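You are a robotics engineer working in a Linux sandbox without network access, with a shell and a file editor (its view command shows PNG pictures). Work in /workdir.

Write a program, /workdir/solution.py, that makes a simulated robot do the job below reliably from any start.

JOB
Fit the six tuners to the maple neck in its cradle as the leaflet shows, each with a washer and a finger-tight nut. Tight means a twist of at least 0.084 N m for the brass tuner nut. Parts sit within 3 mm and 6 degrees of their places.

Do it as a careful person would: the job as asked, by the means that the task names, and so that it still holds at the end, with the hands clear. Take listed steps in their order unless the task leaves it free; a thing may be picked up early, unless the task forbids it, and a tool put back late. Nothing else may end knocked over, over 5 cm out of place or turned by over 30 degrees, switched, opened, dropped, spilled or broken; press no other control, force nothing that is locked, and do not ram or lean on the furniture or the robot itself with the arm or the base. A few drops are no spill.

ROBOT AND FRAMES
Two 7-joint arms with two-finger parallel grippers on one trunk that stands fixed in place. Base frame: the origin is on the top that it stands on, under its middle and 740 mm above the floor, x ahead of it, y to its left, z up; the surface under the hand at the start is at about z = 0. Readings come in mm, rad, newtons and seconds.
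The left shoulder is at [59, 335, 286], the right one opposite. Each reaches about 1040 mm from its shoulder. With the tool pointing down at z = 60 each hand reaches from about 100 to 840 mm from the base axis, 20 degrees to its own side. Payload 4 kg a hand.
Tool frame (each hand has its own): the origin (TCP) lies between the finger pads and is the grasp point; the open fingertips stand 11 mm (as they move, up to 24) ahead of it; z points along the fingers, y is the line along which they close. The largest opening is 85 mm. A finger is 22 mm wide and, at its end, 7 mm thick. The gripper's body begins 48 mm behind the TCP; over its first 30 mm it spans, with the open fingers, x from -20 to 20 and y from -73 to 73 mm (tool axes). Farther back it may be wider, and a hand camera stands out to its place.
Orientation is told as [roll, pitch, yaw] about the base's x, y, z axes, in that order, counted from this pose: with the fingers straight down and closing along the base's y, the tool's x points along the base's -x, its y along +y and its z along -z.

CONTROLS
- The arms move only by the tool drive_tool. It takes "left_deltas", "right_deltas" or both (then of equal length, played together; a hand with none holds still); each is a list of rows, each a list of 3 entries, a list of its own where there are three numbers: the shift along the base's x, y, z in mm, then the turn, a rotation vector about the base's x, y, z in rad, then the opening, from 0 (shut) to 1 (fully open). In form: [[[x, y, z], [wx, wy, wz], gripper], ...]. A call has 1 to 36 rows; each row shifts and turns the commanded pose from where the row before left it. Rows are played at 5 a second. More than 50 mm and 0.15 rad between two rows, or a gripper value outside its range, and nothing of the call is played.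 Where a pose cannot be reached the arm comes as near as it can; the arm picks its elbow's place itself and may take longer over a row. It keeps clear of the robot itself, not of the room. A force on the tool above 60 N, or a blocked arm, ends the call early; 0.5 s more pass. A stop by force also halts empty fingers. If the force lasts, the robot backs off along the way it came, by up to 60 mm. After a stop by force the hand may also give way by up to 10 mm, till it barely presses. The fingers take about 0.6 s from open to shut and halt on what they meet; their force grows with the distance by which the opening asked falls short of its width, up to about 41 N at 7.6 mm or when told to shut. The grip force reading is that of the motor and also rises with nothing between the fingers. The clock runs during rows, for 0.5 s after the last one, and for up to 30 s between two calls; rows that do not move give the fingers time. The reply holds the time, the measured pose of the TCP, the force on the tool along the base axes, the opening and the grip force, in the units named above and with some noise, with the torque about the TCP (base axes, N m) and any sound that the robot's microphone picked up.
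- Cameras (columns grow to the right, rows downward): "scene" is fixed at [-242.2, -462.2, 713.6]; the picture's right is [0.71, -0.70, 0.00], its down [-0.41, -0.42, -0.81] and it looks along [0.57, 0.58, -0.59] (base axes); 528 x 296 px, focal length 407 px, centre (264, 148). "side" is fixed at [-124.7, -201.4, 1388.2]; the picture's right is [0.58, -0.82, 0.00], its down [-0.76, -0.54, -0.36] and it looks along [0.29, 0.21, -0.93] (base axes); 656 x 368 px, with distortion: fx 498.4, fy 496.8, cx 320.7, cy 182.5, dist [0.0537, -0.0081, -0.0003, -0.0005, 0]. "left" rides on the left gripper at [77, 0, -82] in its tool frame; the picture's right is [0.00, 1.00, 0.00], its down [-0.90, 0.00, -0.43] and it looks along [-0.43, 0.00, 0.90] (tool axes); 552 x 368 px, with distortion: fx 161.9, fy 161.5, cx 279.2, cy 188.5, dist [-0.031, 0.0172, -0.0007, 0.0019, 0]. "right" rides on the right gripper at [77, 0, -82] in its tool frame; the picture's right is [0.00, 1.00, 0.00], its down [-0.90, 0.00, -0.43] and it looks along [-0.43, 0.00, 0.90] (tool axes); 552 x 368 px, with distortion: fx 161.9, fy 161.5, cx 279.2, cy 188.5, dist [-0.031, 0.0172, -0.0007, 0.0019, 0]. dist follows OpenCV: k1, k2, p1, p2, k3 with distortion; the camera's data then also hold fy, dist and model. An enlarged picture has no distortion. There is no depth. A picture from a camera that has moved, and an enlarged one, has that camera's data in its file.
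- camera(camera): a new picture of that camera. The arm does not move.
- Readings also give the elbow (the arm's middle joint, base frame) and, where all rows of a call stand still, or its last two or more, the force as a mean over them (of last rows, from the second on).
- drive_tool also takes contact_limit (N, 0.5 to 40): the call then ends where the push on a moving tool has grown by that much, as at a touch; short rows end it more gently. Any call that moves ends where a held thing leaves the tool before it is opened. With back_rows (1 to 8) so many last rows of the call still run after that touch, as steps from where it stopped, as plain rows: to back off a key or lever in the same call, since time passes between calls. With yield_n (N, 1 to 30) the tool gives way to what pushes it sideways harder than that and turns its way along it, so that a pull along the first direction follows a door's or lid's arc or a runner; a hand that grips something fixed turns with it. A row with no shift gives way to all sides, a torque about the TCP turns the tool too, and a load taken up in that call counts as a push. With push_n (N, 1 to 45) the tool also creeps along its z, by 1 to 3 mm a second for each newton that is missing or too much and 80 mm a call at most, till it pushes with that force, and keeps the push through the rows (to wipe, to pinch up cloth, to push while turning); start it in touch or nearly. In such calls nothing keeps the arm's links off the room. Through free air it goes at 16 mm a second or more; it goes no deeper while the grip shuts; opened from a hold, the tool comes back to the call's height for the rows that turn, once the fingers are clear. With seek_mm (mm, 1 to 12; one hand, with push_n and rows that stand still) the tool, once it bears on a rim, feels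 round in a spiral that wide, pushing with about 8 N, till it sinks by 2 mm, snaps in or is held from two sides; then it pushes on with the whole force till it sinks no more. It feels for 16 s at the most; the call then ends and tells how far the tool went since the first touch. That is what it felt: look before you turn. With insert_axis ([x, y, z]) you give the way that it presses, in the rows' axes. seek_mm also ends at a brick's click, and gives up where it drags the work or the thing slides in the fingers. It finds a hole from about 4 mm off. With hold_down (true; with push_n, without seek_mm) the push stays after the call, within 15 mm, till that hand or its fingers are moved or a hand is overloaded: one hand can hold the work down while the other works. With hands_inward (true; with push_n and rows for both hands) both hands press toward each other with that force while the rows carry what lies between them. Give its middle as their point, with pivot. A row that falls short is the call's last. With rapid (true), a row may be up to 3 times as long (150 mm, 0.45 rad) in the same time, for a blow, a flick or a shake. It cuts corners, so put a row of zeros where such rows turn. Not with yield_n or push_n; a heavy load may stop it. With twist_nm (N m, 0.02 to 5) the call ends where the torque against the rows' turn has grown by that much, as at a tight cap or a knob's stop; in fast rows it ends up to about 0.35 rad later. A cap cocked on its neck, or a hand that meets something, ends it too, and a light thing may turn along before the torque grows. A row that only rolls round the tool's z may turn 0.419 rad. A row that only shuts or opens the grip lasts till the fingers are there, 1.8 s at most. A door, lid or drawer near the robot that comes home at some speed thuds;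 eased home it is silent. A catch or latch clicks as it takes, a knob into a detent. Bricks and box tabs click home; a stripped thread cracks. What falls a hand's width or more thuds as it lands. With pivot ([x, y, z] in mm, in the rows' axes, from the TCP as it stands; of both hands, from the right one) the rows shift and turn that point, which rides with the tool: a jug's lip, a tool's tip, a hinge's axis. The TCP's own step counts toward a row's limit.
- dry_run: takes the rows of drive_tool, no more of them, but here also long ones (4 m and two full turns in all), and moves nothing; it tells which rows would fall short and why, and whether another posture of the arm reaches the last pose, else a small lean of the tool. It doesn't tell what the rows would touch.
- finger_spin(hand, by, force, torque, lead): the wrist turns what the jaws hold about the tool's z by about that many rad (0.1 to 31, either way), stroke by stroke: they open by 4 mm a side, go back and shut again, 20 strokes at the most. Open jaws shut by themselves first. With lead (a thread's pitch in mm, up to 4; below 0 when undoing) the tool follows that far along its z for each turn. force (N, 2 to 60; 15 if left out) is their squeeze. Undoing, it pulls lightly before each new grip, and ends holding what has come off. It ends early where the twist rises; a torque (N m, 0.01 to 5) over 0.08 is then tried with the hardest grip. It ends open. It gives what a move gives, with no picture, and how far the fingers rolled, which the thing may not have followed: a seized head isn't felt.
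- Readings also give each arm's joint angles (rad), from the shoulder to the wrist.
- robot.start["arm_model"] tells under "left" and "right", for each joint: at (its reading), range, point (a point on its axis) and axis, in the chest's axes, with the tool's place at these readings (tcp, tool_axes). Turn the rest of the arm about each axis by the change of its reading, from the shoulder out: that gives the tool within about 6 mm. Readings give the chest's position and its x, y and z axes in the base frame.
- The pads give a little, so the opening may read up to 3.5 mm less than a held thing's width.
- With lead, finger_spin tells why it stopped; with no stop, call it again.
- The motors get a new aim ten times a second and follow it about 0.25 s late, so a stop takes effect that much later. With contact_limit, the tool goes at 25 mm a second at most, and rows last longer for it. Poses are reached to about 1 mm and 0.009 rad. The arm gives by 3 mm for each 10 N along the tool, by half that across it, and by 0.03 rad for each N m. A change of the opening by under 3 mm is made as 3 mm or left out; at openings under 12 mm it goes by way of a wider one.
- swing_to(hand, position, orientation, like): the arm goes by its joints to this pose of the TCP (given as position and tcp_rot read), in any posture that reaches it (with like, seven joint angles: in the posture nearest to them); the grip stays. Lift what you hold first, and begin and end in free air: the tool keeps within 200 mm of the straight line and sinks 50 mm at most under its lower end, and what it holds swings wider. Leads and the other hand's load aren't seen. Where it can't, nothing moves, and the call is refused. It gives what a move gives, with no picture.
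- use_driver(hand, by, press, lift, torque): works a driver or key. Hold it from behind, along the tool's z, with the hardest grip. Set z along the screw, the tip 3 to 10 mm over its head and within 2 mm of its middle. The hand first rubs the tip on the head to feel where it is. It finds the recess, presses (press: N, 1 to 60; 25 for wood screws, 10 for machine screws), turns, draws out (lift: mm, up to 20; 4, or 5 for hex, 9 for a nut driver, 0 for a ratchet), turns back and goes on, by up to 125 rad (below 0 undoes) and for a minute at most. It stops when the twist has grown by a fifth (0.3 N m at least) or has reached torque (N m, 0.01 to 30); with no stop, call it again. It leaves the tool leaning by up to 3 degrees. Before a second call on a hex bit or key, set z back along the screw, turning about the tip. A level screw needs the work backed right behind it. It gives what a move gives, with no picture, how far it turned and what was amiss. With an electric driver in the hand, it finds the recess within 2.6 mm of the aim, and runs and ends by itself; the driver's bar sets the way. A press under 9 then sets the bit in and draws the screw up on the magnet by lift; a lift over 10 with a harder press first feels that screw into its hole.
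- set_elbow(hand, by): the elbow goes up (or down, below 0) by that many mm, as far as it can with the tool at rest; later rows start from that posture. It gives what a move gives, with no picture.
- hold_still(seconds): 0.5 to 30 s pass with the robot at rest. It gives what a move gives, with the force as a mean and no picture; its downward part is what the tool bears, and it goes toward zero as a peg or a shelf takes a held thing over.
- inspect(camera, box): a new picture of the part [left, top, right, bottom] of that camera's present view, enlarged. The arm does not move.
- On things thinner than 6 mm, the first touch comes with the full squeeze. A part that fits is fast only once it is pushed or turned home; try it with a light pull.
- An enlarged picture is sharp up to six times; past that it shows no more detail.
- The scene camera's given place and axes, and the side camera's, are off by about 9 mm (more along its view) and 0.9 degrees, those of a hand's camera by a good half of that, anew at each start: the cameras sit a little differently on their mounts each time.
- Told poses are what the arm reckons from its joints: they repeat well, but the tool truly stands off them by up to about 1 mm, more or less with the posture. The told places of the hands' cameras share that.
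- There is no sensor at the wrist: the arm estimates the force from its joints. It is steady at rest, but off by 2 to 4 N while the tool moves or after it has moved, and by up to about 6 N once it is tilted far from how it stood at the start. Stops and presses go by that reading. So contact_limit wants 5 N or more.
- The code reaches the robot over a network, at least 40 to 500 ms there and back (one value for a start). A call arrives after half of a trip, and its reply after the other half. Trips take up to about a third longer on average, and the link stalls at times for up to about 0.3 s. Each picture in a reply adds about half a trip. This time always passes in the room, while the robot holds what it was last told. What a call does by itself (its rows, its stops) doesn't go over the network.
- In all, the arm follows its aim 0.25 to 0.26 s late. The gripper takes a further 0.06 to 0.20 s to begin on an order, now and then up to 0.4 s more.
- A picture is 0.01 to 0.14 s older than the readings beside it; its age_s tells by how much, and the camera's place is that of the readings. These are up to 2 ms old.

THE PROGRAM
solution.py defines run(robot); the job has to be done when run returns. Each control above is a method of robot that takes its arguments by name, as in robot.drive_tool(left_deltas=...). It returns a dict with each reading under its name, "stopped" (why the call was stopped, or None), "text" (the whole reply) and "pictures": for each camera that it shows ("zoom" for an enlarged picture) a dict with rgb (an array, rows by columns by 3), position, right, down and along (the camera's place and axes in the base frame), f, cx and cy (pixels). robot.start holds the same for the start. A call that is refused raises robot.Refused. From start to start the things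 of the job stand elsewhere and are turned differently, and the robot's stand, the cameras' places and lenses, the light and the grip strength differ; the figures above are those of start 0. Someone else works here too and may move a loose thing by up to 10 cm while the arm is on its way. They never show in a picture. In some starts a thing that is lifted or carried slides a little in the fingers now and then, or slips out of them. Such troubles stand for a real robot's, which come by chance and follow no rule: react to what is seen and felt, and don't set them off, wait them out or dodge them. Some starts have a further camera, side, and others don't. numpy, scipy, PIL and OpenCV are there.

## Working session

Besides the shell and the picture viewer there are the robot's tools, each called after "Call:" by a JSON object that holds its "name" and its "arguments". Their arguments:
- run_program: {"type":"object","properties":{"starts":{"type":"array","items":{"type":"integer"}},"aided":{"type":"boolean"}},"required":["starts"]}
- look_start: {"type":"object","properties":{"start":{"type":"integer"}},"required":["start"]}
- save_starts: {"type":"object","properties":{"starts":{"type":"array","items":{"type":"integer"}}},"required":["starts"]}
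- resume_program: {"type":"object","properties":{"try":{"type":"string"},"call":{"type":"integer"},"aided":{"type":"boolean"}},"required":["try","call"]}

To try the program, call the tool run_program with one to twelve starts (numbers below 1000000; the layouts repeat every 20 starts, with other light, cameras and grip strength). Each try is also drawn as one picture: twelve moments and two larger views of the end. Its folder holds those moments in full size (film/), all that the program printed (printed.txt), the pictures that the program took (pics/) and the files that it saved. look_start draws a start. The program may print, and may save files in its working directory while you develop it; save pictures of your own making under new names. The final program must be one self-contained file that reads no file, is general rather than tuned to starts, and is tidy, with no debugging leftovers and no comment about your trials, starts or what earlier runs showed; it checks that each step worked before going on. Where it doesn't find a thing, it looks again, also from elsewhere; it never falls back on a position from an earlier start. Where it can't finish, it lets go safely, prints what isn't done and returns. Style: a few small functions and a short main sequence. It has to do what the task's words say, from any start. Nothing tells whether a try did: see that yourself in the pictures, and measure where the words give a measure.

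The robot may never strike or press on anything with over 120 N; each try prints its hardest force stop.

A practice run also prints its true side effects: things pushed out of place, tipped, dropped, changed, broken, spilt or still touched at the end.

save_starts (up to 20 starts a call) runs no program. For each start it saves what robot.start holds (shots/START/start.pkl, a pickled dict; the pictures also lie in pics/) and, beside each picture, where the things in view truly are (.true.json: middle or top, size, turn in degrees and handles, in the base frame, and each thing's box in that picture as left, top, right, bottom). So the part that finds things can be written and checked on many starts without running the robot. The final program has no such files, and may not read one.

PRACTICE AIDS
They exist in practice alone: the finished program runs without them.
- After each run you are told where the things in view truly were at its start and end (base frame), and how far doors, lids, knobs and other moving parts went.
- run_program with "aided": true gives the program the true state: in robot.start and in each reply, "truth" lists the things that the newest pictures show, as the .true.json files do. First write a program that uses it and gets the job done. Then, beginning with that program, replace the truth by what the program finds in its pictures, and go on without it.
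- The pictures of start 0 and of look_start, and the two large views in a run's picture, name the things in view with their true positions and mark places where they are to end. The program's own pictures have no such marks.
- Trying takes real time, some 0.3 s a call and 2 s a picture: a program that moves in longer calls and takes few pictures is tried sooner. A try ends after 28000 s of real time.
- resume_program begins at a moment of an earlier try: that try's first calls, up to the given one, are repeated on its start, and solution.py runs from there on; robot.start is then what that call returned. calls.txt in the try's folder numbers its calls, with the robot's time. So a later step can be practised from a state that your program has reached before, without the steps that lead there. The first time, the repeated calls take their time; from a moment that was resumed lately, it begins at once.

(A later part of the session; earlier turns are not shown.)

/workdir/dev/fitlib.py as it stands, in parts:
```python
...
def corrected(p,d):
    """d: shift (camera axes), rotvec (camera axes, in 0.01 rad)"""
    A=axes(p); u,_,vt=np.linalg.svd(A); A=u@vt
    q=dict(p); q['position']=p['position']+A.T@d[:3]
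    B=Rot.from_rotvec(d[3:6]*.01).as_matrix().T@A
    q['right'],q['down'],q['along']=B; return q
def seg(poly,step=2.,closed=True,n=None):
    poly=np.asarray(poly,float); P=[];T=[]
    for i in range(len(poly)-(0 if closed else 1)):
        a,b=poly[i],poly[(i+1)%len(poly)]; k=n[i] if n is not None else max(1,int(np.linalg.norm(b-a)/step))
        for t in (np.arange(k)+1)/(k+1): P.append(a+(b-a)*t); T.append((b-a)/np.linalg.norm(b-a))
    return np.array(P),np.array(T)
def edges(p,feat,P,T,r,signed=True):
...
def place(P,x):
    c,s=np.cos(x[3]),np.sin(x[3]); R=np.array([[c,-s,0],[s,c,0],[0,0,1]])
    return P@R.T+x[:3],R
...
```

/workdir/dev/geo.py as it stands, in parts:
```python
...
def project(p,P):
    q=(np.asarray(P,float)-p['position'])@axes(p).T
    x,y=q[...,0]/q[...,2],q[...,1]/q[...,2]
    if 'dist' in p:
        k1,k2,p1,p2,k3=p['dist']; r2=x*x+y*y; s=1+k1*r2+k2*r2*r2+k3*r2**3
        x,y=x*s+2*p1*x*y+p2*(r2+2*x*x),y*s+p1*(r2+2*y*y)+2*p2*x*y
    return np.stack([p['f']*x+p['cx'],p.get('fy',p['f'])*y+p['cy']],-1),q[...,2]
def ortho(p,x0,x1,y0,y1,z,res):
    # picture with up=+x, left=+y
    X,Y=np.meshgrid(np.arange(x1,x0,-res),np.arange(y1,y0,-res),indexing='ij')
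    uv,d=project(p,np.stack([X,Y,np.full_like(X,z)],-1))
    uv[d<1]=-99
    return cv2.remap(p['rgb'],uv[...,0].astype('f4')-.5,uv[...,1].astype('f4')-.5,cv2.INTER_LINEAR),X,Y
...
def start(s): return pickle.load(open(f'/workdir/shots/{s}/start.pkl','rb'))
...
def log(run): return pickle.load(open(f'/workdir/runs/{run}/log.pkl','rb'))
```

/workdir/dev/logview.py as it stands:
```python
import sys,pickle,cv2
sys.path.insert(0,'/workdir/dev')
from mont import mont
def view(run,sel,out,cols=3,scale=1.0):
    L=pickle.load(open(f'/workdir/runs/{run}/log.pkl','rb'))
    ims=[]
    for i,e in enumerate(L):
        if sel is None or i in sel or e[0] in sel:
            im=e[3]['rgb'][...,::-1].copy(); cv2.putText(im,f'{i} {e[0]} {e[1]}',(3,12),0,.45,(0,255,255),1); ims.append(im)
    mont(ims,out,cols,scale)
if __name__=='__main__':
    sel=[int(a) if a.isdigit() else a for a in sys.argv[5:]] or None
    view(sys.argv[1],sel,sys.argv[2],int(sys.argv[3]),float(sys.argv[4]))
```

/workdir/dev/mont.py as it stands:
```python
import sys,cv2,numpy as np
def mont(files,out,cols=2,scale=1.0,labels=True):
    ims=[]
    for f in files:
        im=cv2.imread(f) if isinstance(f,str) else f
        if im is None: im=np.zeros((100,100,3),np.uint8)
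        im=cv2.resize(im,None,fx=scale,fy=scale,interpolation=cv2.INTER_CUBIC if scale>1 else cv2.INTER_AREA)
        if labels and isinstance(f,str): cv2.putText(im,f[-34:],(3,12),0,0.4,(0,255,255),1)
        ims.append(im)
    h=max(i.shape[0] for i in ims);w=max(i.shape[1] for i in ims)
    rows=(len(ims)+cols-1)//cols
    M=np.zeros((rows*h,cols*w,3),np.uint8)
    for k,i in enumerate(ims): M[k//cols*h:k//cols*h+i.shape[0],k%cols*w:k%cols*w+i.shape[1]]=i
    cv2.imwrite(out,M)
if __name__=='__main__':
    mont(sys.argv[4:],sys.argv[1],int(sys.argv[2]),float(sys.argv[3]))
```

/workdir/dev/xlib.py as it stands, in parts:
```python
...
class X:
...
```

Call:
{"name": "run_program", "arguments": {"starts": [11,3,5,7,4,18,1,17], "aided": true}}

```text
start 11: the program ran to its end; ended at 120 s after 82 calls; force stops 0; side effects: none; picture: runs/005_start11/film.png
truly, at the start (base frame, mm): fretted maple neck middle [429.0, -26.0, 15.0], turned -90.0 degrees; bass side tuner middle [63.0, 219.0, 22.0], turned 158.0 degrees; tuner washer middle [304.0, 31.0, 21.0], turned -94.0 degrees; bass side tuner middle [316.0, 277.0, 22.0], turned -14.0 degrees; tuner washer middle [301.0, -9.0, 21.0], turned -94.0 degrees; bass side tuner middle [34.0, 444.0, 22.0], turned 173.0 degrees; tuner washer middle [298.0, -48.0, 21.0], turned -94.0 degrees; treble side tuner middle [317.0, 121.0, 22.0], turned -137.0 degrees; tuner washer middle [296.0, -88.0, 21.0], turned -94.0 degrees; treble side tuner middle [156.0, 459.0, 22.0], turned -122.0 degrees; tuner washer middle [293.0, -128.0, 21.0], turned -94.0 degrees; treble side tuner middle [296.0, 365.0, 22.0], turned 6.0 degrees; tuner washer middle [290.0, -168.0, 21.0], turned -94.0 degrees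; brass tuner nut middle [346.0, 29.0, 23.0], turned -94.0 degrees; brass tuner nut middle [343.0, -11.0, 23.0], turned -94.0 degrees; brass tuner nut middle [340.0, -51.0, 23.0], turned -94.0 degrees
truly, at the end (base frame, mm): fretted maple neck middle [429.0, -26.0, 15.0], turned -90.0 degrees; bass side tuner middle [63.0, 219.0, 22.0], turned 158.0 degrees; tuner washer middle [304.0, 31.0, 21.0], turned -94.0 degrees; bass side tuner middle [316.0, 277.0, 22.0], turned -14.0 degrees; tuner washer middle [301.0, -9.0, 21.0], turned -94.0 degrees; bass side tuner middle [34.0, 444.0, 22.0], turned 173.0 degrees; treble side tuner middle [317.0, 121.0, 22.0], turned -137.0 degrees; treble side tuner middle [156.0, 459.0, 22.0], turned -122.0 degrees; treble side tuner middle [296.0, 365.0, 22.0], turned 6.0 degrees; tuner washer middle [290.0, -168.0, 21.0], turned -94.0 degrees; brass tuner nut middle [346.0, 29.0, 23.0], turned -94.0 degrees; brass tuner nut middle [343.0, -11.0, 23.0], turned -94.0 degrees; brass tuner nut middle [332.0, -171.0, 23.0], turned -94.0 degrees; steel pole piece middle [228.0, -461.0, 22.0], turned -90.0 degrees; steel pole piece middle [228.0, -497.0, 22.0], turned -90.0 degrees; steel pole piece middle [186.0, -461.0, 22.0], turned -90.0 degrees
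nest [201.323 201.309  18.   ] neck [429. -26.  15.]
skip 60 -80 120 -30 [392.966  -0.729 138.      0.205   0.349]
skip 20 -90 120 -90 [196.77   -0.61  138.      5.322  -0.349]

start 3: the program ran to its end; ended at 128 s after 79 calls; force stops 0; side effects: none; picture: runs/005_start3/film.png
truly, at the start (base frame, mm): fretted maple neck middle [467.0, 45.0, 15.0], turned -88.0 degrees; bass side tuner middle [156.0, 302.0, 22.0], turned -153.0 degrees; tuner washer middle [346.0, 80.0, 21.0], turned -90.0 degrees; bass side tuner middle [260.0, 443.0, 22.0], turned 57.0 degrees; tuner washer middle [346.0, 40.0, 21.0], turned -90.0 degrees; bass side tuner middle [148.0, 583.0, 22.0], turned 91.0 degrees; tuner washer middle [346.0, 0.0, 21.0], turned -90.0 degrees; treble side tuner middle [374.0, 438.0, 22.0], turned -14.0 degrees; tuner washer middle [346.0, -40.0, 21.0], turned -90.0 degrees; treble side tuner middle [358.0, 190.0, 22.0], turned -47.0 degrees; tuner washer middle [346.0, -80.0, 21.0], turned -90.0 degrees; treble side tuner middle [300.0, 546.0, 22.0], turned 172.0 degrees; tuner washer middle [346.0, -120.0, 21.0], turned -90.0 degrees; brass tuner nut middle [388.0, 80.0, 23.0], turned -90.0 degrees; brass tuner nut middle [388.0, 40.0, 23.0], turned -90.0 degrees; brass tuner nut middle [388.0, 0.0, 23.0], turned -90.0 degrees
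truly, at the end (base frame, mm): fretted maple neck middle [467.0, 45.0, 15.0], turned -88.0 degrees; bass side tuner middle [156.0, 302.0, 22.0], turned -153.0 degrees; tuner washer middle [346.0, 80.0, 21.0], turned -90.0 degrees; bass side tuner middle [260.0, 443.0, 22.0], turned 57.0 degrees; bass side tuner middle [148.0, 583.0, 22.0], turned 91.0 degrees; treble side tuner middle [374.0, 438.0, 22.0], turned -14.0 degrees; tuner washer middle [346.0, -40.0, 21.0], turned -90.0 degrees; treble side tuner middle [358.0, 190.0, 22.0], turned -47.0 degrees; treble side tuner middle [300.0, 546.0, 22.0], turned 172.0 degrees; brass tuner nut middle [388.0, 80.0, 23.0], turned -90.0 degrees; brass tuner nut middle [388.0, 40.0, 23.0], turned -90.0 degrees; brass tuner nut middle [388.0, 0.0, 23.0], turned -90.0 degrees; brass tuner nut middle [388.0, -40.0, 23.0], turned -90.0 degrees; brass tuner nut middle [388.0, -80.0, 23.0], turned -90.0 degrees; brass tuner nut middle [388.0, -120.0, 23.0], turned -90.0 degrees; steel pole piece middle [278.0, -411.0, 22.0], turned -90.0 degrees
nest [256.72  247.982  18.   ] neck [467.  45.  15.]
skip 30 -30 140 -90 [715.845   1.249 158.      3.464  -0.436]
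skip 60 -80 120 -30 [409.536  -0.553 138.      0.029   0.349]
skip 20 -90 120 -90 [226.545  -0.296 138.      5.008  -0.349]

start 5: the program ran to its end; ended at 130 s after 79 calls; force stops 0; side effects: none; picture: runs/005_start5/film.png
truly, at the start (base frame, mm): fretted maple neck middle [462.0, -28.0, 15.0], turned -90.0 degrees; bass side tuner middle [153.0, 285.0, 22.0], turned 166.0 degrees; tuner washer middle [336.0, 93.0, 21.0], turned -91.0 degrees; bass side tuner middle [204.0, 554.0, 22.0], turned -8.0 degrees; tuner washer middle [335.0, 53.0, 21.0], turned -91.0 degrees; bass side tuner middle [380.0, 168.0, 22.0], turned -85.0 degrees; tuner washer middle [335.0, 13.0, 21.0], turned -91.0 degrees; treble side tuner middle [264.0, 569.0, 22.0], turned 22.0 degrees; tuner washer middle [334.0, -27.0, 21.0], turned -91.0 degrees; treble side tuner middle [278.0, 414.0, 22.0], turned 7.0 degrees; tuner washer middle [333.0, -67.0, 21.0], turned -91.0 degrees; treble side tuner middle [333.0, 428.0, 22.0], turned 180.0 degrees; tuner washer middle [333.0, -107.0, 21.0], turned -91.0 degrees; brass tuner nut middle [378.0, 92.0, 23.0], turned -91.0 degrees; brass tuner nut middle [377.0, 52.0, 23.0], turned -91.0 degrees; brass tuner nut middle [377.0, 12.0, 23.0], turned -91.0 degrees
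truly, at the end (base frame, mm): fretted maple neck middle [462.0, -28.0, 15.0], turned -90.0 degrees; bass side tuner middle [153.0, 285.0, 22.0], turned 166.0 degrees; tuner washer middle [336.0, 93.0, 21.0], turned -91.0 degrees; bass side tuner middle [204.0, 554.0, 22.0], turned -8.0 degrees; tuner washer middle [335.0, 53.0, 21.0], turned -91.0 degrees; bass side tuner middle [380.0, 168.0, 22.0], turned -85.0 degrees; tuner washer middle [335.0, 13.0, 21.0], turned -91.0 degrees; treble side tuner middle [264.0, 569.0, 22.0], turned 22.0 degrees; tuner washer middle [334.0, -27.0, 21.0], turned -91.0 degrees; treble side tuner middle [278.0, 414.0, 22.0], turned 7.0 degrees; tuner washer middle [333.0, -67.0, 21.0], turned -91.0 degrees; treble side tuner middle [333.0, 428.0, 22.0], turned 180.0 degrees; tuner washer middle [333.0, -107.0, 21.0], turned -91.0 degrees; brass tuner nut middle [378.0, 92.0, 23.0], turned -91.0 degrees; brass tuner nut middle [377.0, 52.0, 23.0], turned -91.0 degrees; brass tuner nut middle [377.0, 12.0, 23.0], turned -91.0 degrees
nest [256.147 252.149  18.   ] neck [462. -28.  15.]
skip 30 -30 140 -90 [719.619   1.251 158.      3.461  -0.436]
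skip 60 -80 120 -30 [406.873  -0.545 138.      0.021   0.349]
skip 20 -90 120 -90 [224.815  -0.279 138.      4.991  -0.349]

start 7: the program ran to its end; ended at 135 s after 79 calls; force stops 0; side effects: none; picture: runs/005_start7/film.png
truly, at the start (base frame, mm): fretted maple neck middle [471.0, -26.0, 15.0], turned -89.0 degrees; bass side tuner middle [376.0, 180.0, 22.0], turned 4.0 degrees; tuner washer middle [340.0, 61.0, 21.0], turned -90.0 degrees; bass side tuner middle [118.0, 232.0, 22.0], turned 117.0 degrees; tuner washer middle [340.0, 21.0, 21.0], turned -90.0 degrees; bass side tuner middle [430.0, 475.0, 22.0], turned 11.0 degrees; tuner washer middle [340.0, -19.0, 21.0], turned -90.0 degrees; treble side tuner middle [210.0, 396.0, 22.0], turned -174.0 degrees; tuner washer middle [340.0, -59.0, 21.0], turned -90.0 degrees; treble side tuner middle [386.0, 324.0, 22.0], turned 104.0 degrees; tuner washer middle [340.0, -99.0, 21.0], turned -90.0 degrees; treble side tuner middle [272.0, 511.0, 22.0], turned 0.0 degrees; tuner washer middle [340.0, -139.0, 21.0], turned -90.0 degrees; brass tuner nut middle [382.0, 61.0, 23.0], turned -90.0 degrees; brass tuner nut middle [382.0, 21.0, 23.0], turned -90.0 degrees; brass tuner nut middle [382.0, -19.0, 23.0], turned -90.0 degrees
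truly, at the end (base frame, mm): fretted maple neck middle [471.0, -26.0, 15.0], turned -89.0 degrees; bass side tuner middle [376.0, 180.0, 22.0], turned 4.0 degrees; tuner washer middle [340.0, 61.0, 21.0], turned -90.0 degrees; bass side tuner middle [118.0, 232.0, 22.0], turned 117.0 degrees; tuner washer middle [340.0, 21.0, 21.0], turned -90.0 degrees; bass side tuner middle [430.0, 475.0, 22.0], turned 11.0 degrees; treble side tuner middle [210.0, 396.0, 22.0], turned -174.0 degrees; treble side tuner middle [386.0, 324.0, 22.0], turned 104.0 degrees; treble side tuner middle [272.0, 511.0, 22.0], turned 0.0 degrees; brass tuner nut middle [382.0, 61.0, 23.0], turned -90.0 degrees; brass tuner nut middle [382.0, 21.0, 23.0], turned -90.0 degrees; brass tuner nut middle [382.0, -99.0, 23.0], turned -90.0 degrees; brass tuner nut middle [382.0, -139.0, 23.0], turned -90.0 degrees; steel pole piece middle [278.0, -411.0, 22.0], turned -90.0 degrees; steel pole piece middle [278.0, -447.0, 22.0], turned -90.0 degrees; steel pole piece middle [236.0, -411.0, 22.0], turned -90.0 degrees
nest [249.419 245.763  18.   ] neck [471. -26.  15.]
skip 30 -30 140 -90 [711.456   1.257 158.      3.455  -0.436]
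skip 60 -80 120 -30 [404.528  -0.567 138.      0.043   0.349]
skip 20 -90 120 -90 [220.248  -0.315 138.      5.027  -0.349]

start 4: the program ran to its end; ended at 104 s after 63 calls; force stops 0; side effects: none; picture: runs/005_start4/film.png
truly, at the start (base frame, mm): fretted maple neck middle [412.0, 358.0, 15.0], turned -90.0 degrees; bass side tuner middle [299.0, 538.0, 22.0], turned 24.0 degrees; tuner washer middle [292.0, 377.0, 21.0], turned -89.0 degrees; bass side tuner middle [362.0, 841.0, 22.0], turned 20.0 degrees; tuner washer middle [292.0, 337.0, 21.0], turned -89.0 degrees; bass side tuner middle [382.0, 762.0, 22.0], turned -104.0 degrees; tuner washer middle [293.0, 297.0, 21.0], turned -89.0 degrees; treble side tuner middle [266.0, 852.0, 22.0], turned -105.0 degrees; tuner washer middle [294.0, 257.0, 21.0], turned -89.0 degrees; treble side tuner middle [22.0, 659.0, 22.0], turned -53.0 degrees; tuner washer middle [294.0, 217.0, 21.0], turned -89.0 degrees; treble side tuner middle [24.0, 750.0, 22.0], turned -20.0 degrees; tuner washer middle [295.0, 177.0, 21.0], turned -89.0 degrees; brass tuner nut middle [334.0, 378.0, 23.0], turned -89.0 degrees; brass tuner nut middle [334.0, 338.0, 23.0], turned -89.0 degrees; brass tuner nut middle [335.0, 298.0, 23.0], turned -89.0 degrees
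truly, at the end (base frame, mm): fretted maple neck middle [412.0, 358.0, 15.0], turned -90.0 degrees; bass side tuner middle [299.0, 538.0, 22.0], turned 24.0 degrees; tuner washer middle [292.0, 377.0, 21.0], turned -89.0 degrees; bass side tuner middle [362.0, 841.0, 22.0], turned 20.0 degrees; tuner washer middle [292.0, 337.0, 21.0], turned -89.0 degrees; bass side tuner middle [382.0, 762.0, 22.0], turned -104.0 degrees; tuner washer middle [293.0, 297.0, 21.0], turned -89.0 degrees; treble side tuner middle [266.0, 852.0, 22.0], turned -105.0 degrees; tuner washer middle [294.0, 257.0, 21.0], turned -89.0 degrees; treble side tuner middle [22.0, 659.0, 22.0], turned -53.0 degrees; tuner washer middle [294.0, 217.0, 21.0], turned -89.0 degrees; treble side tuner middle [24.0, 750.0, 22.0], turned -20.0 degrees; tuner washer middle [295.0, 177.0, 21.0], turned -89.0 degrees; brass tuner nut middle [334.0, 378.0, 23.0], turned -89.0 degrees; brass tuner nut middle [334.0, 338.0, 23.0], turned -89.0 degrees; brass tuner nut middle [335.0, 298.0, 23.0], turned -89.0 degrees
nest [208.067 602.999  18.   ] neck [412. 358.  15.]

start 18: the program ran to its end; ended at 113 s after 63 calls; force stops 0; side effects: none; picture: runs/005_start18/film.png
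truly, at the start (base frame, mm): fretted maple neck middle [428.0, 382.0, 15.0], turned -89.0 degrees; bass side tuner middle [131.0, 750.0, 22.0], turned 46.0 degrees; tuner washer middle [305.0, 419.0, 21.0], turned -91.0 degrees; bass side tuner middle [48.0, 627.0, 22.0], turned 99.0 degrees; tuner washer middle [304.0, 379.0, 21.0], turned -91.0 degrees; bass side tuner middle [337.0, 661.0, 22.0], turned 140.0 degrees; tuner washer middle [303.0, 339.0, 21.0], turned -91.0 degrees; treble side tuner middle [248.0, 795.0, 22.0], turned -140.0 degrees; tuner washer middle [302.0, 299.0, 21.0], turned -91.0 degrees; treble side tuner middle [341.0, 495.0, 22.0], turned 86.0 degrees; tuner washer middle [301.0, 259.0, 21.0], turned -91.0 degrees; treble side tuner middle [78.0, 870.0, 22.0], turned 53.0 degrees; tuner washer middle [300.0, 219.0, 21.0], turned -91.0 degrees; brass tuner nut middle [347.0, 418.0, 23.0], turned -91.0 degrees; brass tuner nut middle [346.0, 378.0, 23.0], turned -91.0 degrees; brass tuner nut middle [345.0, 338.0, 23.0], turned -91.0 degrees
truly, at the end (base frame, mm): fretted maple neck middle [428.0, 382.0, 15.0], turned -89.0 degrees; bass side tuner middle [131.0, 750.0, 22.0], turned 46.0 degrees; tuner washer middle [305.0, 419.0, 21.0], turned -91.0 degrees; bass side tuner middle [48.0, 627.0, 22.0], turned 99.0 degrees; tuner washer middle [304.0, 379.0, 21.0], turned -91.0 degrees; bass side tuner middle [337.0, 661.0, 22.0], turned 140.0 degrees; tuner washer middle [303.0, 339.0, 21.0], turned -91.0 degrees; treble side tuner middle [248.0, 795.0, 22.0], turned -140.0 degrees; tuner washer middle [302.0, 299.0, 21.0], turned -91.0 degrees; treble side tuner middle [341.0, 495.0, 22.0], turned 86.0 degrees; tuner washer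 middle [301.0, 259.0, 21.0], turned -91.0 degrees; treble side tuner middle [78.0, 870.0, 22.0], turned 53.0 degrees; tuner washer middle [300.0, 219.0, 21.0], turned -91.0 degrees; brass tuner nut middle [347.0, 418.0, 23.0], turned -91.0 degrees; brass tuner nut middle [346.0, 378.0, 23.0], turned -91.0 degrees; brass tuner nut middle [345.0, 338.0, 23.0], turned -91.0 degrees
nest [210.191 601.322  18.   ] neck [428. 382.  15.]

start 1: the program ran to its end; ended at 114 s after 60 calls; force stops 0; side effects: none; picture: runs/005_start1/film.png
truly, at the start (base frame, mm): fretted maple neck middle [419.0, 314.0, 15.0], turned -89.0 degrees; bass side tuner middle [328.0, 489.0, 22.0], turned 105.0 degrees; tuner washer middle [284.0, 368.0, 21.0], turned -91.0 degrees; bass side tuner middle [318.0, 752.0, 22.0], turned 155.0 degrees; tuner washer middle [284.0, 328.0, 21.0], turned -91.0 degrees; bass side tuner middle [41.0, 733.0, 22.0], turned -78.0 degrees; tuner washer middle [284.0, 288.0, 21.0], turned -91.0 degrees; treble side tuner middle [164.0, 876.0, 22.0], turned 53.0 degrees; tuner washer middle [283.0, 248.0, 21.0], turned -91.0 degrees; treble side tuner middle [109.0, 633.0, 22.0], turned 178.0 degrees; tuner washer middle [283.0, 208.0, 21.0], turned -91.0 degrees; treble side tuner middle [338.0, 844.0, 22.0], turned -168.0 degrees; tuner washer middle [283.0, 168.0, 21.0], turned -91.0 degrees; brass tuner nut middle [326.0, 367.0, 23.0], turned -91.0 degrees; brass tuner nut middle [326.0, 327.0, 23.0], turned -91.0 degrees; brass tuner nut middle [326.0, 287.0, 23.0], turned -91.0 degrees
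truly, at the end (base frame, mm): fretted maple neck middle [419.0, 314.0, 15.0], turned -89.0 degrees; bass side tuner middle [328.0, 489.0, 22.0], turned 105.0 degrees; tuner washer middle [284.0, 368.0, 21.0], turned -91.0 degrees; bass side tuner middle [318.0, 752.0, 22.0], turned 155.0 degrees; tuner washer middle [284.0, 328.0, 21.0], turned -91.0 degrees; bass side tuner middle [41.0, 733.0, 22.0], turned -78.0 degrees; tuner washer middle [284.0, 288.0, 21.0], turned -91.0 degrees; treble side tuner middle [164.0, 876.0, 22.0], turned 53.0 degrees; tuner washer middle [283.0, 248.0, 21.0], turned -91.0 degrees; treble side tuner middle [109.0, 633.0, 22.0], turned 178.0 degrees; tuner washer middle [283.0, 208.0, 21.0], turned -91.0 degrees; treble side tuner middle [338.0, 844.0, 22.0], turned -168.0 degrees; tuner washer middle [283.0, 168.0, 21.0], turned -91.0 degrees; brass tuner nut middle [326.0, 367.0, 23.0], turned -91.0 degrees; brass tuner nut middle [326.0, 327.0, 23.0], turned -91.0 degrees; brass tuner nut middle [326.0, 287.0, 23.0], turned -91.0 degrees
nest [201.944 571.565  18.   ] neck [419. 314.  15.]
skip 0 40 120 110 [254.671   0.796 138.      1.124  -0.349]

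start 17: the program ran to its end; ended at 105 s after 60 calls; force stops 0; side effects: none; picture: runs/005_start17/film.png
truly, at the start (base frame, mm): fretted maple neck middle [417.0, 298.0, 15.0], turned -90.0 degrees; bass side tuner middle [297.0, 463.0, 22.0], turned -67.0 degrees; tuner washer middle [288.0, 364.0, 21.0], turned -86.0 degrees; bass side tuner middle [305.0, 645.0, 22.0], turned -68.0 degrees; tuner washer middle [290.0, 325.0, 21.0], turned -86.0 degrees; bass side tuner middle [194.0, 759.0, 22.0], turned 104.0 degrees; tuner washer middle [293.0, 285.0, 21.0], turned -86.0 degrees; treble side tuner middle [63.0, 588.0, 22.0], turned 118.0 degrees; tuner washer middle [295.0, 245.0, 21.0], turned -86.0 degrees; treble side tuner middle [278.0, 766.0, 22.0], turned 83.0 degrees; tuner washer middle [298.0, 205.0, 21.0], turned -86.0 degrees; treble side tuner middle [343.0, 901.0, 22.0], turned -64.0 degrees; tuner washer middle [300.0, 165.0, 21.0], turned -86.0 degrees; brass tuner nut middle [329.0, 367.0, 23.0], turned -86.0 degrees; brass tuner nut middle [332.0, 327.0, 23.0], turned -86.0 degrees; brass tuner nut middle [335.0, 287.0, 23.0], turned -86.0 degrees
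truly, at the end (base frame, mm): fretted maple neck middle [417.0, 298.0, 15.0], turned -90.0 degrees; bass side tuner middle [297.0, 463.0, 22.0], turned -67.0 degrees; tuner washer middle [288.0, 364.0, 21.0], turned -86.0 degrees; bass side tuner middle [305.0, 645.0, 22.0], turned -68.0 degrees; tuner washer middle [290.0, 325.0, 21.0], turned -86.0 degrees; bass side tuner middle [194.0, 759.0, 22.0], turned 104.0 degrees; tuner washer middle [293.0, 285.0, 21.0], turned -86.0 degrees; treble side tuner middle [63.0, 588.0, 22.0], turned 118.0 degrees; tuner washer middle [295.0, 245.0, 21.0], turned -86.0 degrees; treble side tuner middle [278.0, 766.0, 22.0], turned 83.0 degrees; tuner washer middle [298.0, 205.0, 21.0], turned -86.0 degrees; treble side tuner middle [343.0, 901.0, 22.0], turned -64.0 degrees; tuner washer middle [300.0, 165.0, 21.0], turned -86.0 degrees; brass tuner nut middle [329.0, 367.0, 23.0], turned -86.0 degrees; brass tuner nut middle [332.0, 327.0, 23.0], turned -86.0 degrees; brass tuner nut middle [335.0, 287.0, 23.0], turned -86.0 degrees
nest [205.563 547.824  18.   ] neck [417. 298.  15.]
skip 0 40 120 110 [241.009   0.716 138.      1.204  -0.349]
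```

```bash
cd /workdir; ls runs
```

```text
002_start0
003_start0
004_start0
005_start1
005_start11
005_start17
005_start18
005_start3
005_start4
005_start5
005_start7
```

```bash
cd /workdir; cat > dev/nestfit.py <<'E'
import sys; sys.path.insert(0,'dev')
from fitlib import *
from mont import mont
def outline(g):
    pitch,row,w,l,so,sw,hx,y0,y1=g
    pts=[(hx,y0)];n=[]
    for k in(-1,0,1):
        y=k*pitch
        pts+=[(hx,y-so-sw/2),(row+l/2,y-so-sw/2),(row+l/2,y-w/2),(row-l/2,y-w/2),(row-l/2,y+w/2),(row+l/2,y+w/2),(row+l/2,y-so+sw/2),(hx,y-so+sw/2)]
        n+=[5,1,0,4,4,4,2,1]
    pts+=[(hx,y1)]; n+=[5]
    pts=pts+[(-a,b) for a,b in pts[::-1]]; n=n+[10]+n[::-1]+[10]
    return np.array([(a,b,0) for a,b in pts]),n
def model(g):
    o,n=outline(g); return seg(o,n=n)
def blue(p):
    c=p['rgb'].astype('f4'); return np.clip((c[...,2]-c[...,0])/(c[...,2]+c[...,0]+40),-.04,.10)/.14
G=np.array([41.372,23.649,22.144,23.16,4.423,7.174,42.428,-66.368,68.287])*41/41.372
def coarse(p,N):
    q=dict(p,rgb=blue(p)+.29); im,X,Y=ortho(q,N[0]-70,N[0]+70,N[1]-100,N[1]+100,18,.5)
    o=outline(G)[0]; t=np.zeros((200,300),'f4'); cv2.fillPoly(t,[np.c_[150-o[:,1]*2,100-o[:,0]*2].astype('i4')],1)
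    r=cv2.matchTemplate(im,t,cv2.TM_CCOEFF_NORMED); _,m,_,(c,rr)=cv2.minMaxLoc(r)
    return np.array([X[rr+100,0],Y[0,c+150],18,0]),m
def single(p,x):
    P,T=model(G); v=np.r_[x[:3],0,0,0]; f=blue(p); k=p['f']/np.linalg.norm(p['position']-x[:3])
    for r in (3*k,3*k,2*k,k,3,3):
        R=Rot.from_rotvec(v[3:]*.01).as_matrix(); q,n,s=edges(p,f,P@R.T+v[:3],T@R.T,r)
        def res(v):
            return np.r_[((project(p,P@Rot.from_rotvec(v[3:]*.01).as_matrix().T+v[:3])[0]-q)*n).sum(1)[s>.25],v[3:5]*(.3 if r>3 else .01)]
        sol=least_squares(res,v,loss='cauchy',f_scale=max(.3,r/6),max_nfev=20); v=sol.x
    return v,(q,n,s),np.median(abs(sol.fun))
if __name__=='__main__':
  out={}
  for run in ['005_start%d'%s for s in (11,3,5,7,4,18,1,17)]:
    L=log(run); N=[float(a) for a in open(f'runs/{run}/printed.txt').read().split('[')[1].split(']')[0].split()]
    for h in('left','right'):
        V=[]
        for e in L:
            if e[0]=='nest' and e[1]==h:
                x,m=coarse(e[3],N); v,E,md=single(e[3],x)
                if md<.3 and (E[2]>.25).sum()>70: V.append((e[3],v,E))
                else: print('bad',run,h,m,v,md,(E[2]>.25).sum())
        if not V: continue
        def unpack(v): return v[:9],v[9:13],v[13:19],v[19:].reshape(-1,6)
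        def res(v):
            g,x,d,J=unpack(v); W,R=place(model(g)[0],x); out=[]
            for (p,_,(q,n,s)),j in zip(V,J):
                e=((project(corrected(p,d+j),W)[0]-q)*n).sum(1)[s>.25]
                out.append(e/np.sqrt(1+(e/sc)**2)*2)
            return np.concatenate(out+[(J/[.35,.35,.35,.15,.15,.15]).ravel(),d/[9,9,9,2,2,2]])
        v=np.r_[G,np.mean([a[1][:3] for a in V],0),0,np.zeros(6+6*len(V))]
        for sc in (1e3,.4):
            sol=least_squares(res,v,max_nfev=20); v=sol.x
        g,x,d,J=unpack(v); sd=np.sqrt(np.diag(np.linalg.inv(sol.jac.T@sol.jac)))
        print(run,h,len(V),'g',g,'+-%.2f'%sd[0],'\n    x',x,'+-%.2f'%sd[11],'d',d,'J',J.std(0),flush=True)
        out[run,h]=(g,x,d,[(V[i][0],V[i][2]) for i in range(len(V))])
  pickle.dump(out,open('dev/nestfit.pkl','wb'))
E
time python3 dev/nestfit.py; python3 dev/logview.py 005_start11 view/a.png 3 .9 open shut part
```

```text
bad 005_start11 left 0.7442421317100525 [204.289 200.036  26.732   0.517   3.26   -0.264] 0.4410678408563945 122
005_start11 left 6 g [ 42.04   24.061  22.193  23.287   4.488   7.006  43.29  -67.376  69.582] +-0.10 
    x [207.361 195.851  20.843  -0.004] +-1.63 d [-1.331 -1.325 -4.783  0.398 -1.313 -0.328] J [0.073 0.076 0.203 0.064 0.065 0.029]
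bad 005_start11 right 0.8602775931358337 [202.908 192.928  19.916   1.454   1.051   0.088] 0.33425417634110904 130
bad 005_start11 right 0.8031685948371887 [200.693 194.32   25.095   2.322   0.881   0.157] 0.3307861149224395 123
bad 005_start11 right 0.9485458731651306 [209.673 192.443  19.796  -1.249   0.158   0.166] 0.3497497568023906 150
bad 005_start11 right 0.9243404269218445 [210.886 191.916  22.129  -1.644   2.323   0.361] 0.3771456856387697 155
bad 005_start11 right 0.7805263996124268 [205.947 189.916  25.777  -1.661   1.084   0.011] 0.40976655715274934 123
bad 005_start11 right 0.8604625463485718 [201.937 195.1    20.13    0.739   1.552   0.289] 0.37228719756235973 134
bad 005_start11 right 0.8871222138404846 [211.343 195.148  20.92   -1.09    0.084   0.306] 0.34325329929844367 141
bad 005_start11 right 0.9079239964485168 [207.871 191.312  25.485  -0.791  -1.665   0.202] 0.4095506332668041 156
bad 005_start11 right 0.8502810001373291 [204.737 192.783  19.54   -0.222   1.85    0.322] 0.3913753471457829 133
bad 005_start11 right 0.8194565176963806 [203.332 193.421  22.718   1.269   1.502  -0.456] 0.4847757387241123 136
bad 005_start11 right 0.9431134462356567 [208.037 192.987  20.169  -0.57    0.959   0.433] 0.38435970739484226 156
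bad 005_start11 right 0.897620439529419 [211.642 192.713  22.764  -1.87    0.782   0.106] 0.3725350227804246 142
005_start11 right 2 g [ 41.22   23.402  21.493  22.512   4.373   6.649  42.535 -66.136  68.365] +-0.77 
    x [206.201 193.911  21.231   0.002] +-10.73 d [ 1.426 -3.242 -1.559 -0.414  1.061  0.41 ] J [0.003 0.    0.004 0.005 0.006 0.003]
bad 005_start3 left 0.6453074216842651 [257.445 247.106  27.724  -0.373   9.065  -0.406] 0.35233957151182926 97
bad 005_start3 left 0.7138175964355469 [258.531 245.99   33.025  -1.777   0.577  -0.261] 0.41477981634102 117
bad 005_start3 left 0.7387515306472778 [258.4   245.836  28.39   -9.586  -0.758  -0.624] 0.40389515386546143 98
bad 005_start3 left 0.526878297328949 [260.38  245.541  26.071  -6.349   8.132  -0.062] 0.49423902906200806 81
bad 005_start3 left 0.6786569356918335 [258.461 248.179  28.036   0.233  -1.181  -0.161] 0.45945980740095016 117
005_start3 left 2 g [ 41.378  23.677  21.484  22.251   4.588   6.174  43.765 -66.626  68.584] +-5.07 
    x [258.82  245.718  27.475  -0.002] +-40.59 d [-3.762 -1.45  -0.699 -0.241  0.936  0.217] J [0.    0.011 0.026 0.019 0.032 0.016]
bad 005_start3 right 0.7005732655525208 [259.588 242.414  19.524   0.243   0.658   0.125] 1.1256540457962376 92
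bad 005_start3 right 0.6706206202507019 [259.279 242.928  22.578  -1.358   0.411   0.021] 1.0545790765236394 96
bad 005_start3 right 0.7368544340133667 [260.612 246.769  25.541  -0.001  -0.758   0.198] 0.6529935985221125 114
bad 005_start3 right 0.6515715718269348 [261.046 243.783  28.383  -1.573   0.904   0.364] 0.4956821668804649 83
bad 005_start3 right 0.4761379063129425 [259.607 239.885  22.655  -2.73    1.415   0.367] 0.4367790194050699 60
bad 005_start3 right 0.6889220476150513 [258.095 240.625  23.834  -0.634   0.312   0.13 ] 0.8093783683572678 94
bad 005_start3 right 0.72841477394104 [256.994 248.567  24.451   0.716   0.36    0.012] 0.8517865382719525 98
bad 005_start3 right 0.7402279376983643 [258.726 247.786  29.737  -1.646   0.058   0.012] 0.8846684440930459 116
bad 005_start3 right 0.6980706453323364 [259.961 243.301  21.726  -0.256  -8.905   0.134] 0.7848248929595838 95
bad 005_start3 right 0.7421680092811584 [258.637 247.538  24.189   0.942   0.115   0.119] 0.8537258373411452 114
005_start3 right 3 g [ 41.88   23.991  21.497  22.668   4.472   6.318  43.314 -67.57   69.574] +-0.18 
    x [256.    243.686  21.497   0.005] +-4.06 d [-6.24  -1.934 -4.683 -0.499  1.166  0.186] J [0.022 0.008 0.032 0.006 0.057 0.101]
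bad 005_start5 left 0.7395118474960327 [261.664 249.731  24.871   0.284   1.351   0.23 ] 0.5448589744674098 116
bad 005_start5 left 0.8762861490249634 [262.767 243.718  24.451  -0.175  -0.211   0.136] 0.3273367158766986 144
bad 005_start5 left 0.769263744354248 [255.52  238.034  25.732  -1.035   3.005   0.114] 0.44824510291183184 119
bad 005_start5 left 0.7258388996124268 [259.85  251.831  28.396   1.311   2.883  -0.348] 0.520168691432694 122
bad 005_start5 left 0.8292623162269592 [261.261 249.771  22.867   0.609   1.2     0.042] 0.4216276214426484 136
005_start5 left 2 g [ 41.998  24.041  22.021  23.125   4.392   6.962  43.4   -67.41   69.629] +-0.17 
    x [257.235 245.674  18.659  -0.   ] +-9.06 d [ 1.096 -3.154 -1.496  0.607 -0.326 -0.112] J [0.001 0.    0.    0.003 0.018 0.002]
bad 005_start5 right 0.659372091293335 [256.731 236.513   5.695   0.91   -0.288   0.164] 0.32816421802284 134
bad 005_start5 right 0.7689783573150635 [264.425 236.408   9.021  -0.766   0.795   0.115] 0.3181007298052597 125
005_start5 right 11 g [ 41.866  23.883  22.188  23.155   4.486   7.048  43.287 -67.319  69.356] +-0.06 
    x [256.994 243.957  20.217  -0.001] +-1.05 d [ -0.341   1.92  -20.537   0.527   0.046   0.272] J [0.084 0.102 0.065 0.047 0.047 0.032]
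bad 005_start7 left 0.5245094299316406 [256.052 244.381  37.959  -1.673   3.645  -0.173] 0.6133835420915281 99
bad 005_start7 left 0.621933102607727 [254.538 243.986  41.862  -1.067   2.19   -0.359] 0.3953486028627814 120
bad 005_start7 left 0.5102408528327942 [253.996 244.261  34.297  -3.816   2.87    1.097] 0.9886608845175704 104
bad 005_start7 left 0.5937829613685608 [260.283 243.786  38.361  -5.504   0.702   0.668] 0.7854923466077466 97
bad 005_start7 left 0.5201188325881958 [258.656 247.39   36.814   1.002   0.874  -0.705] 0.6179637724411748 117
005_start7 left 2 g [ 42.359  24.715  22.083  23.698   4.677   6.485  44.483 -68.451 183.464] +-0.54 
    x [254.982 246.312  26.728  -0.006] +-9.54 d [ 1.417  1.654  0.789 -0.342 -1.229 -0.509] J [0.    0.    0.    0.005 0.002 0.01 ]
bad 005_start7 right 0.7321264743804932 [252.716 244.77   17.191  -0.783   0.173  -0.043] 0.4384399725178888 117
bad 005_start7 right 0.7488864064216614 [251.287 245.183  21.077   3.172  -3.414   0.184] 0.7371355274505923 104
bad 005_start7 right 0.8551250100135803 [259.065 241.012  18.147  -1.194   0.093  -0.083] 0.477469585633434 108
bad 005_start7 right 0.890868604183197 [261.169 240.352  20.299  -1.247  -0.416  -0.093] 0.5397961820652437 116
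bad 005_start7 right 0.7372998595237732 [256.301 239.72   22.927  -1.868  -0.369  -0.174] 0.4246827508688853 97
bad 005_start7 right 0.781361997127533 [253.101 248.21   18.765  -0.123   0.593  -0.136] 0.6612135398974257 98
bad 005_start7 right 0.8414780497550964 [261.889 242.867  19.003   0.266  -0.633   0.067] 0.8594453604184663 112
bad 005_start7 right 0.8479664325714111 [259.088 240.046  24.073  -1.282  -0.279  -0.127] 0.6890552118748491 124
bad 005_start7 right 0.7849079370498657 [253.718 244.918  18.698  -1.163  -0.352  -0.073] 0.561126951962565 96
bad 005_start7 right 0.8682906627655029 [257.289 240.983  19.473   0.033   0.02    0.118] 0.7537149186072483 116
bad 005_start7 right 0.8584348559379578 [262.874 241.13   20.648  -1.754  -0.311  -0.255] 0.5769843706376613 102
005_start7 right 2 g [ 42.633  24.289  21.959  23.005   4.571   6.513  43.775 -68.504  70.783] +-0.86 
    x [257.263 248.09    8.758   0.001] +-11.03 d [ 3.595 -2.501 -1.207 -0.087  0.659  0.177] J [0.002 0.003 0.002 0.    0.015 0.028]
bad 005_start4 left 0.8602672815322876 [208.777 603.616  25.258  -0.836   0.528  -0.175] 0.41396135575189175 139
bad 005_start4 left 0.7734860181808472 [206.419 592.349  24.41    0.134   1.916  -0.379] 0.3302325597478987 122
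005_start4 left 13 g [ 41.938  23.98   22.202  23.342   4.488   7.006  43.246 -67.533  69.263] +-0.05 
    x [207.12  595.324  19.621  -0.002] +-0.61 d [ 5.009 -0.767 -1.948  0.231 -0.154 -0.174] J [0.146 0.104 0.137 0.042 0.035 0.045]
bad 005_start18 left 0.7694785594940186 [208.996 596.742  22.345  -0.903  -0.444   0.339] 0.3130008723920798 124
bad 005_start18 left 0.8089236617088318 [209.957 595.68   26.41   -2.771  -0.688   0.342] 0.36574755229592615 118
bad 005_start18 left 0.8732368350028992 [212.185 599.931  25.118   0.475   2.462  -0.004] 0.36405800160305657 141
bad 005_start18 left 0.876064658164978 [208.704 601.865  24.092  -0.347   1.069   0.372] 0.4308989953831024 139
bad 005_start18 left 0.8745348453521729 [205.109 595.018  22.172   0.607   3.766   0.225] 0.3358941385039639 131
bad 005_start18 left 0.8486329913139343 [210.229 596.723  21.801   0.523   1.914   0.212] 0.3694284223183295 130
bad 005_start18 left 0.7894145250320435 [209.083 596.759  23.45   -0.903   0.264   0.349] 0.30018711832971273 125
bad 005_start18 left 0.7444493770599365 [206.31  593.461  24.801   0.531   3.84    0.21 ] 0.31422994398145143 118
005_start18 left 7 g [ 41.864  23.933  21.988  23.24    4.488   6.787  43.225 -67.596  69.183] +-0.08 
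    x [206.046 595.587  19.659  -0.001] +-0.89 d [ 1.98  -1.437 -2.28  -0.456  0.238  0.59 ] J [0.129 0.126 0.149 0.046 0.026 0.014]
bad 005_start1 left 0.5013699531555176 [204.354 581.043  16.06  -27.813   2.136  -0.191] 0.633556907120429 63
bad 005_start1 left 0.7149848341941833 [208.829 552.422  33.194   0.342   0.223  -0.3  ] 0.3052818798598588 121
005_start1 left 12 g [ 41.899  23.937  22.344  23.401   4.465   7.114  43.065 -67.394  69.166] +-0.06 
    x [206.085 545.409  20.355   0.001] +-0.86 d [ 2.164 -2.297  7.74   0.423  0.881 -0.155] J [0.099 0.097 0.13  0.059 0.059 0.058]
bad 005_start17 left 0.847711980342865 [204.318 547.805  23.457  -0.694   0.044  -0.301] 0.311701327703301 130
bad 005_start17 left 0.8773902058601379 [206.19  548.162  23.74   -0.036   2.337  -0.455] 0.4323474953692184 142
bad 005_start17 left 0.8949424624443054 [203.888 549.318  22.491  -1.005   0.788  -0.238] 0.379972096965449 140
bad 005_start17 left 0.9052367210388184 [208.911 543.956  18.52    0.302   1.298  -0.561] 0.31915155620664437 134
bad 005_start17 left 0.8126261830329895 [211.25  543.986  20.829   0.585   1.562  -0.513] 0.4326596567526097 124
005_start17 left 9 g [ 41.835  23.921  22.055  23.184   4.506   6.962  43.141 -67.413  69.203] +-0.07 
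    x [206.244 545.496  20.108  -0.001] +-0.79 d [ 0.706  0.221 -5.867  0.217 -0.531 -0.467] J [0.128 0.06  0.191 0.032 0.04  0.038]
real	0m32.352s
user	0m48.177s
sys	0m0.500s
```

View /workdir/view/a.png

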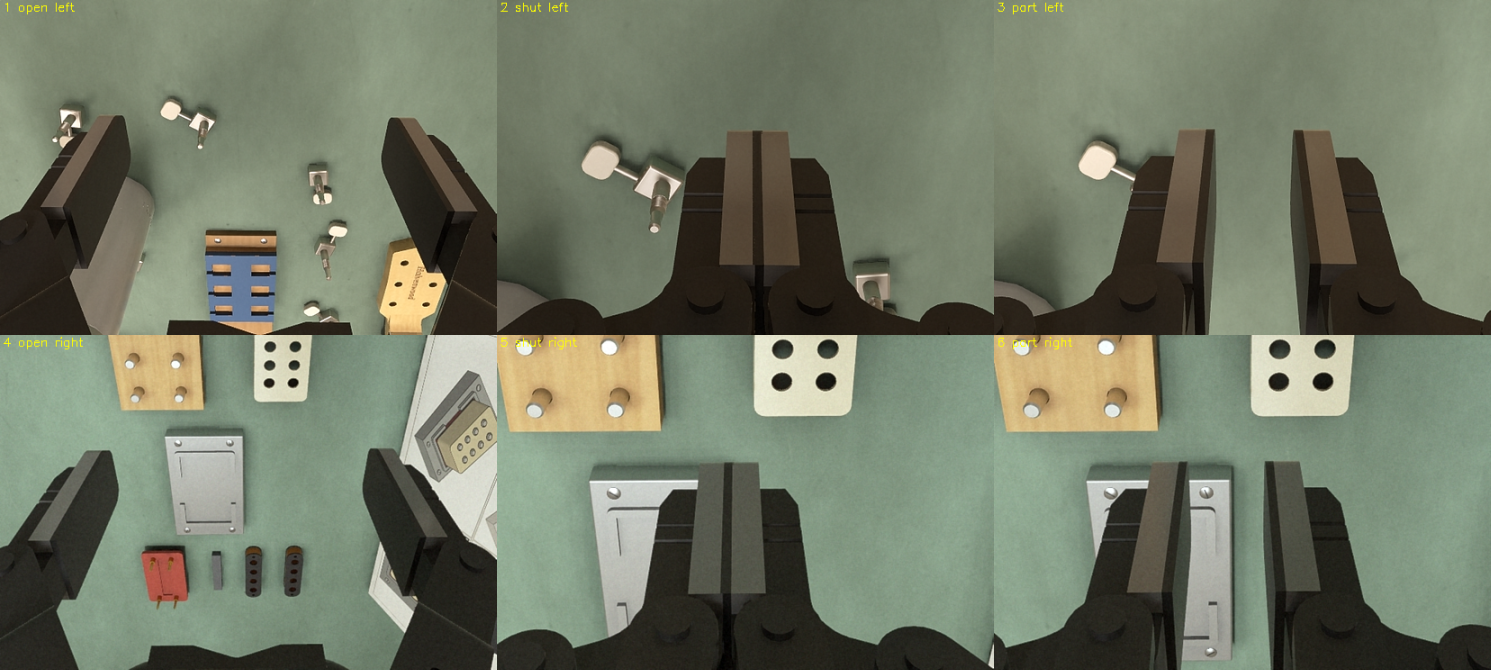

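```bash
cd /workdir
python3 - <<'E'
import re
s=open('/workdir/dev/nestfit.py').read()
s=s.replace("c=p['rgb'].astype('f4'); return np.clip((c[...,2]-c[...,0])/(c[...,2]+c[...,0]+40),-.04,.10)/.14","c=p['rgb']*p['gain']; return ((c[...,2]-.4*c[...,0])/100).astype('f4')")
s=s.replace("G=np.array([41.372,23.649,22.144,23.16,4.423,7.174,42.428,-66.368,68.287])*41/41.372","""G=np.array([42,24,22.1,23.2,4.5,7,43.3,-67.5,69.4])
def gain(p):
    c=p['rgb'].reshape(-1,3).astype(float); m=(c[:,1]>c[:,0]*1.02)&(c[:,1]>c[:,2]*1.05)&(c[:,1]>60)
    return np.array([120,142,112])/np.median(c[m],0)""")
s=s.replace("x,m=coarse(e[3],N)","e[3]['gain']=gain([a for a in L if a[0]=='open' and a[1]==h][0][3]); x,m=coarse(e[3],N)")
s=s.replace("N[1]+100,18,.5)","N[1]+100,20,.5)").replace("if md<.3 and","if md<.4 and").replace(">.25",">.12")
s=s.replace("else: print('bad',run,h,m,v,md,(E[2]>.12).sum())","")
s=s.replace("d/[9,9,9,2,2,2]]","d/[9,9,20,2,2,2],[(g[0]-42)*100,(x[2]-20)*20]]")
s=s.replace("for r in (3*k,3*k,","for r in (5*k,4*k,3*k,3*k,")
open('/workdir/dev/nestfit.py','w').write(s)
E
python3 dev/nestfit.py
```

```text
005_start11 left 7 g [ 42.     24.017  21.993  23.012   4.507   6.822  43.05  -67.552  69.546] +-0.01 
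    x [207.209 195.66   20.001   0.   ] +-0.05 d [-1.692 -1.465 -3.377  0.554 -0.979 -0.659] J [0.055 0.099 0.064 0.057 0.037 0.024]
005_start11 right 12 g [ 42.     23.997  21.924  22.94    4.504   6.744  43.053 -67.59   69.598] +-0.01 
    x [206.161 196.197  19.996  -0.001] +-0.05 d [ 1.567 -2.38  -6.36  -0.569  0.799  0.578] J [0.099 0.09  0.181 0.041 0.038 0.042]
005_start3 left 7 g [ 41.999  24.009  21.969  22.977   4.499   6.769  43.052 -67.521  69.586] +-0.01 
    x [256.817 245.998  20.      0.003] +-0.05 d [-3.288 -1.124  3.145  0.053  0.969 -0.32 ] J [0.106 0.09  0.139 0.045 0.038 0.024]
005_start3 right 2 g [ 42.     24.006  21.834  22.87    4.469   6.639  43.118 -67.616  69.669] +-0.01 
    x [256.199 244.429  20.      0.002] +-0.05 d [-3.656 -1.993 -2.649 -0.174  0.209  0.01 ] J [0.002 0.034 0.077 0.002 0.011 0.013]
005_start5 left 6 g [ 42.001  24.007  21.92   22.898   4.507   6.709  43.086 -67.557  69.544] +-0.01 
    x [256.968 245.476  19.999   0.003] +-0.05 d [ 0.679 -2.788 -2.252  0.64  -0.138 -0.337] J [0.07  0.067 0.083 0.017 0.019 0.017]
005_start5 right 3 g [ 42.     24.018  21.849  22.936   4.471   6.656  43.075 -67.638  69.55 ] +-0.01 
    x [257.289 243.958  20.     -0.   ] +-0.05 d [  0.624   2.235 -20.325   0.658  -0.069   0.081] J [0.003 0.058 0.124 0.009 0.013 0.039]
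005_start7 left 4 g [ 42.     24.037  21.908  22.913   4.495   6.731  43.151 -67.563  69.605] +-0.01 
    x [255.964 245.047  20.      0.003] +-0.05 d [ 0.402 -2.863 10.928 -0.202 -0.297 -1.112] J [0.066 0.081 0.085 0.028 0.05  0.012]
005_start7 right 12 g [ 42.     23.99   21.918  22.929   4.494   6.708  43.047 -67.574  69.616] +-0.01 
    x [257.657 246.419  20.001   0.   ] +-0.05 d [ 3.705  1.052 -6.877 -0.039  0.715  0.224] J [0.079 0.08  0.135 0.025 0.033 0.036]
005_start4 left 10 g [ 41.998  24.007  21.877  22.878   4.492   6.696  43.088 -67.619  69.573] +-0.01 
    x [207.049 595.245  19.998  -0.001] +-0.05 d [ 4.951 -0.609 -2.19   0.265 -0.109 -0.197] J [0.102 0.087 0.148 0.021 0.041 0.021]
005_start18 left 3 g [41.999 24.032 21.825 22.87   4.472  6.63  43.207 25.608 69.651] +-0.01 
    x [206.116 595.424  20.      0.003] +-0.05 d [ 1.902 -1.298 -3.134 -0.404  0.472  0.206] J [0.021 0.053 0.271 0.029 0.043 0.036]
005_start1 left 13 g [ 41.999  23.991  21.961  22.954   4.491   6.781  43.023 -67.612  69.487] +-0.01 
    x [205.955 545.27   20.002   0.001] +-0.05 d [ 2.224 -2.531  7.859  0.368  0.849 -0.106] J [0.077 0.121 0.163 0.057 0.065 0.054]
005_start17 left 14 g [ 41.998  24.005  21.975  23.004   4.493   6.787  43.042 -67.594  69.544] +-0.01 
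    x [206.233 545.396  20.001   0.001] +-0.05 d [ 0.542  0.007 -6.336  0.103 -0.421 -0.65 ] J [0.093 0.085 0.168 0.037 0.066 0.038]
```

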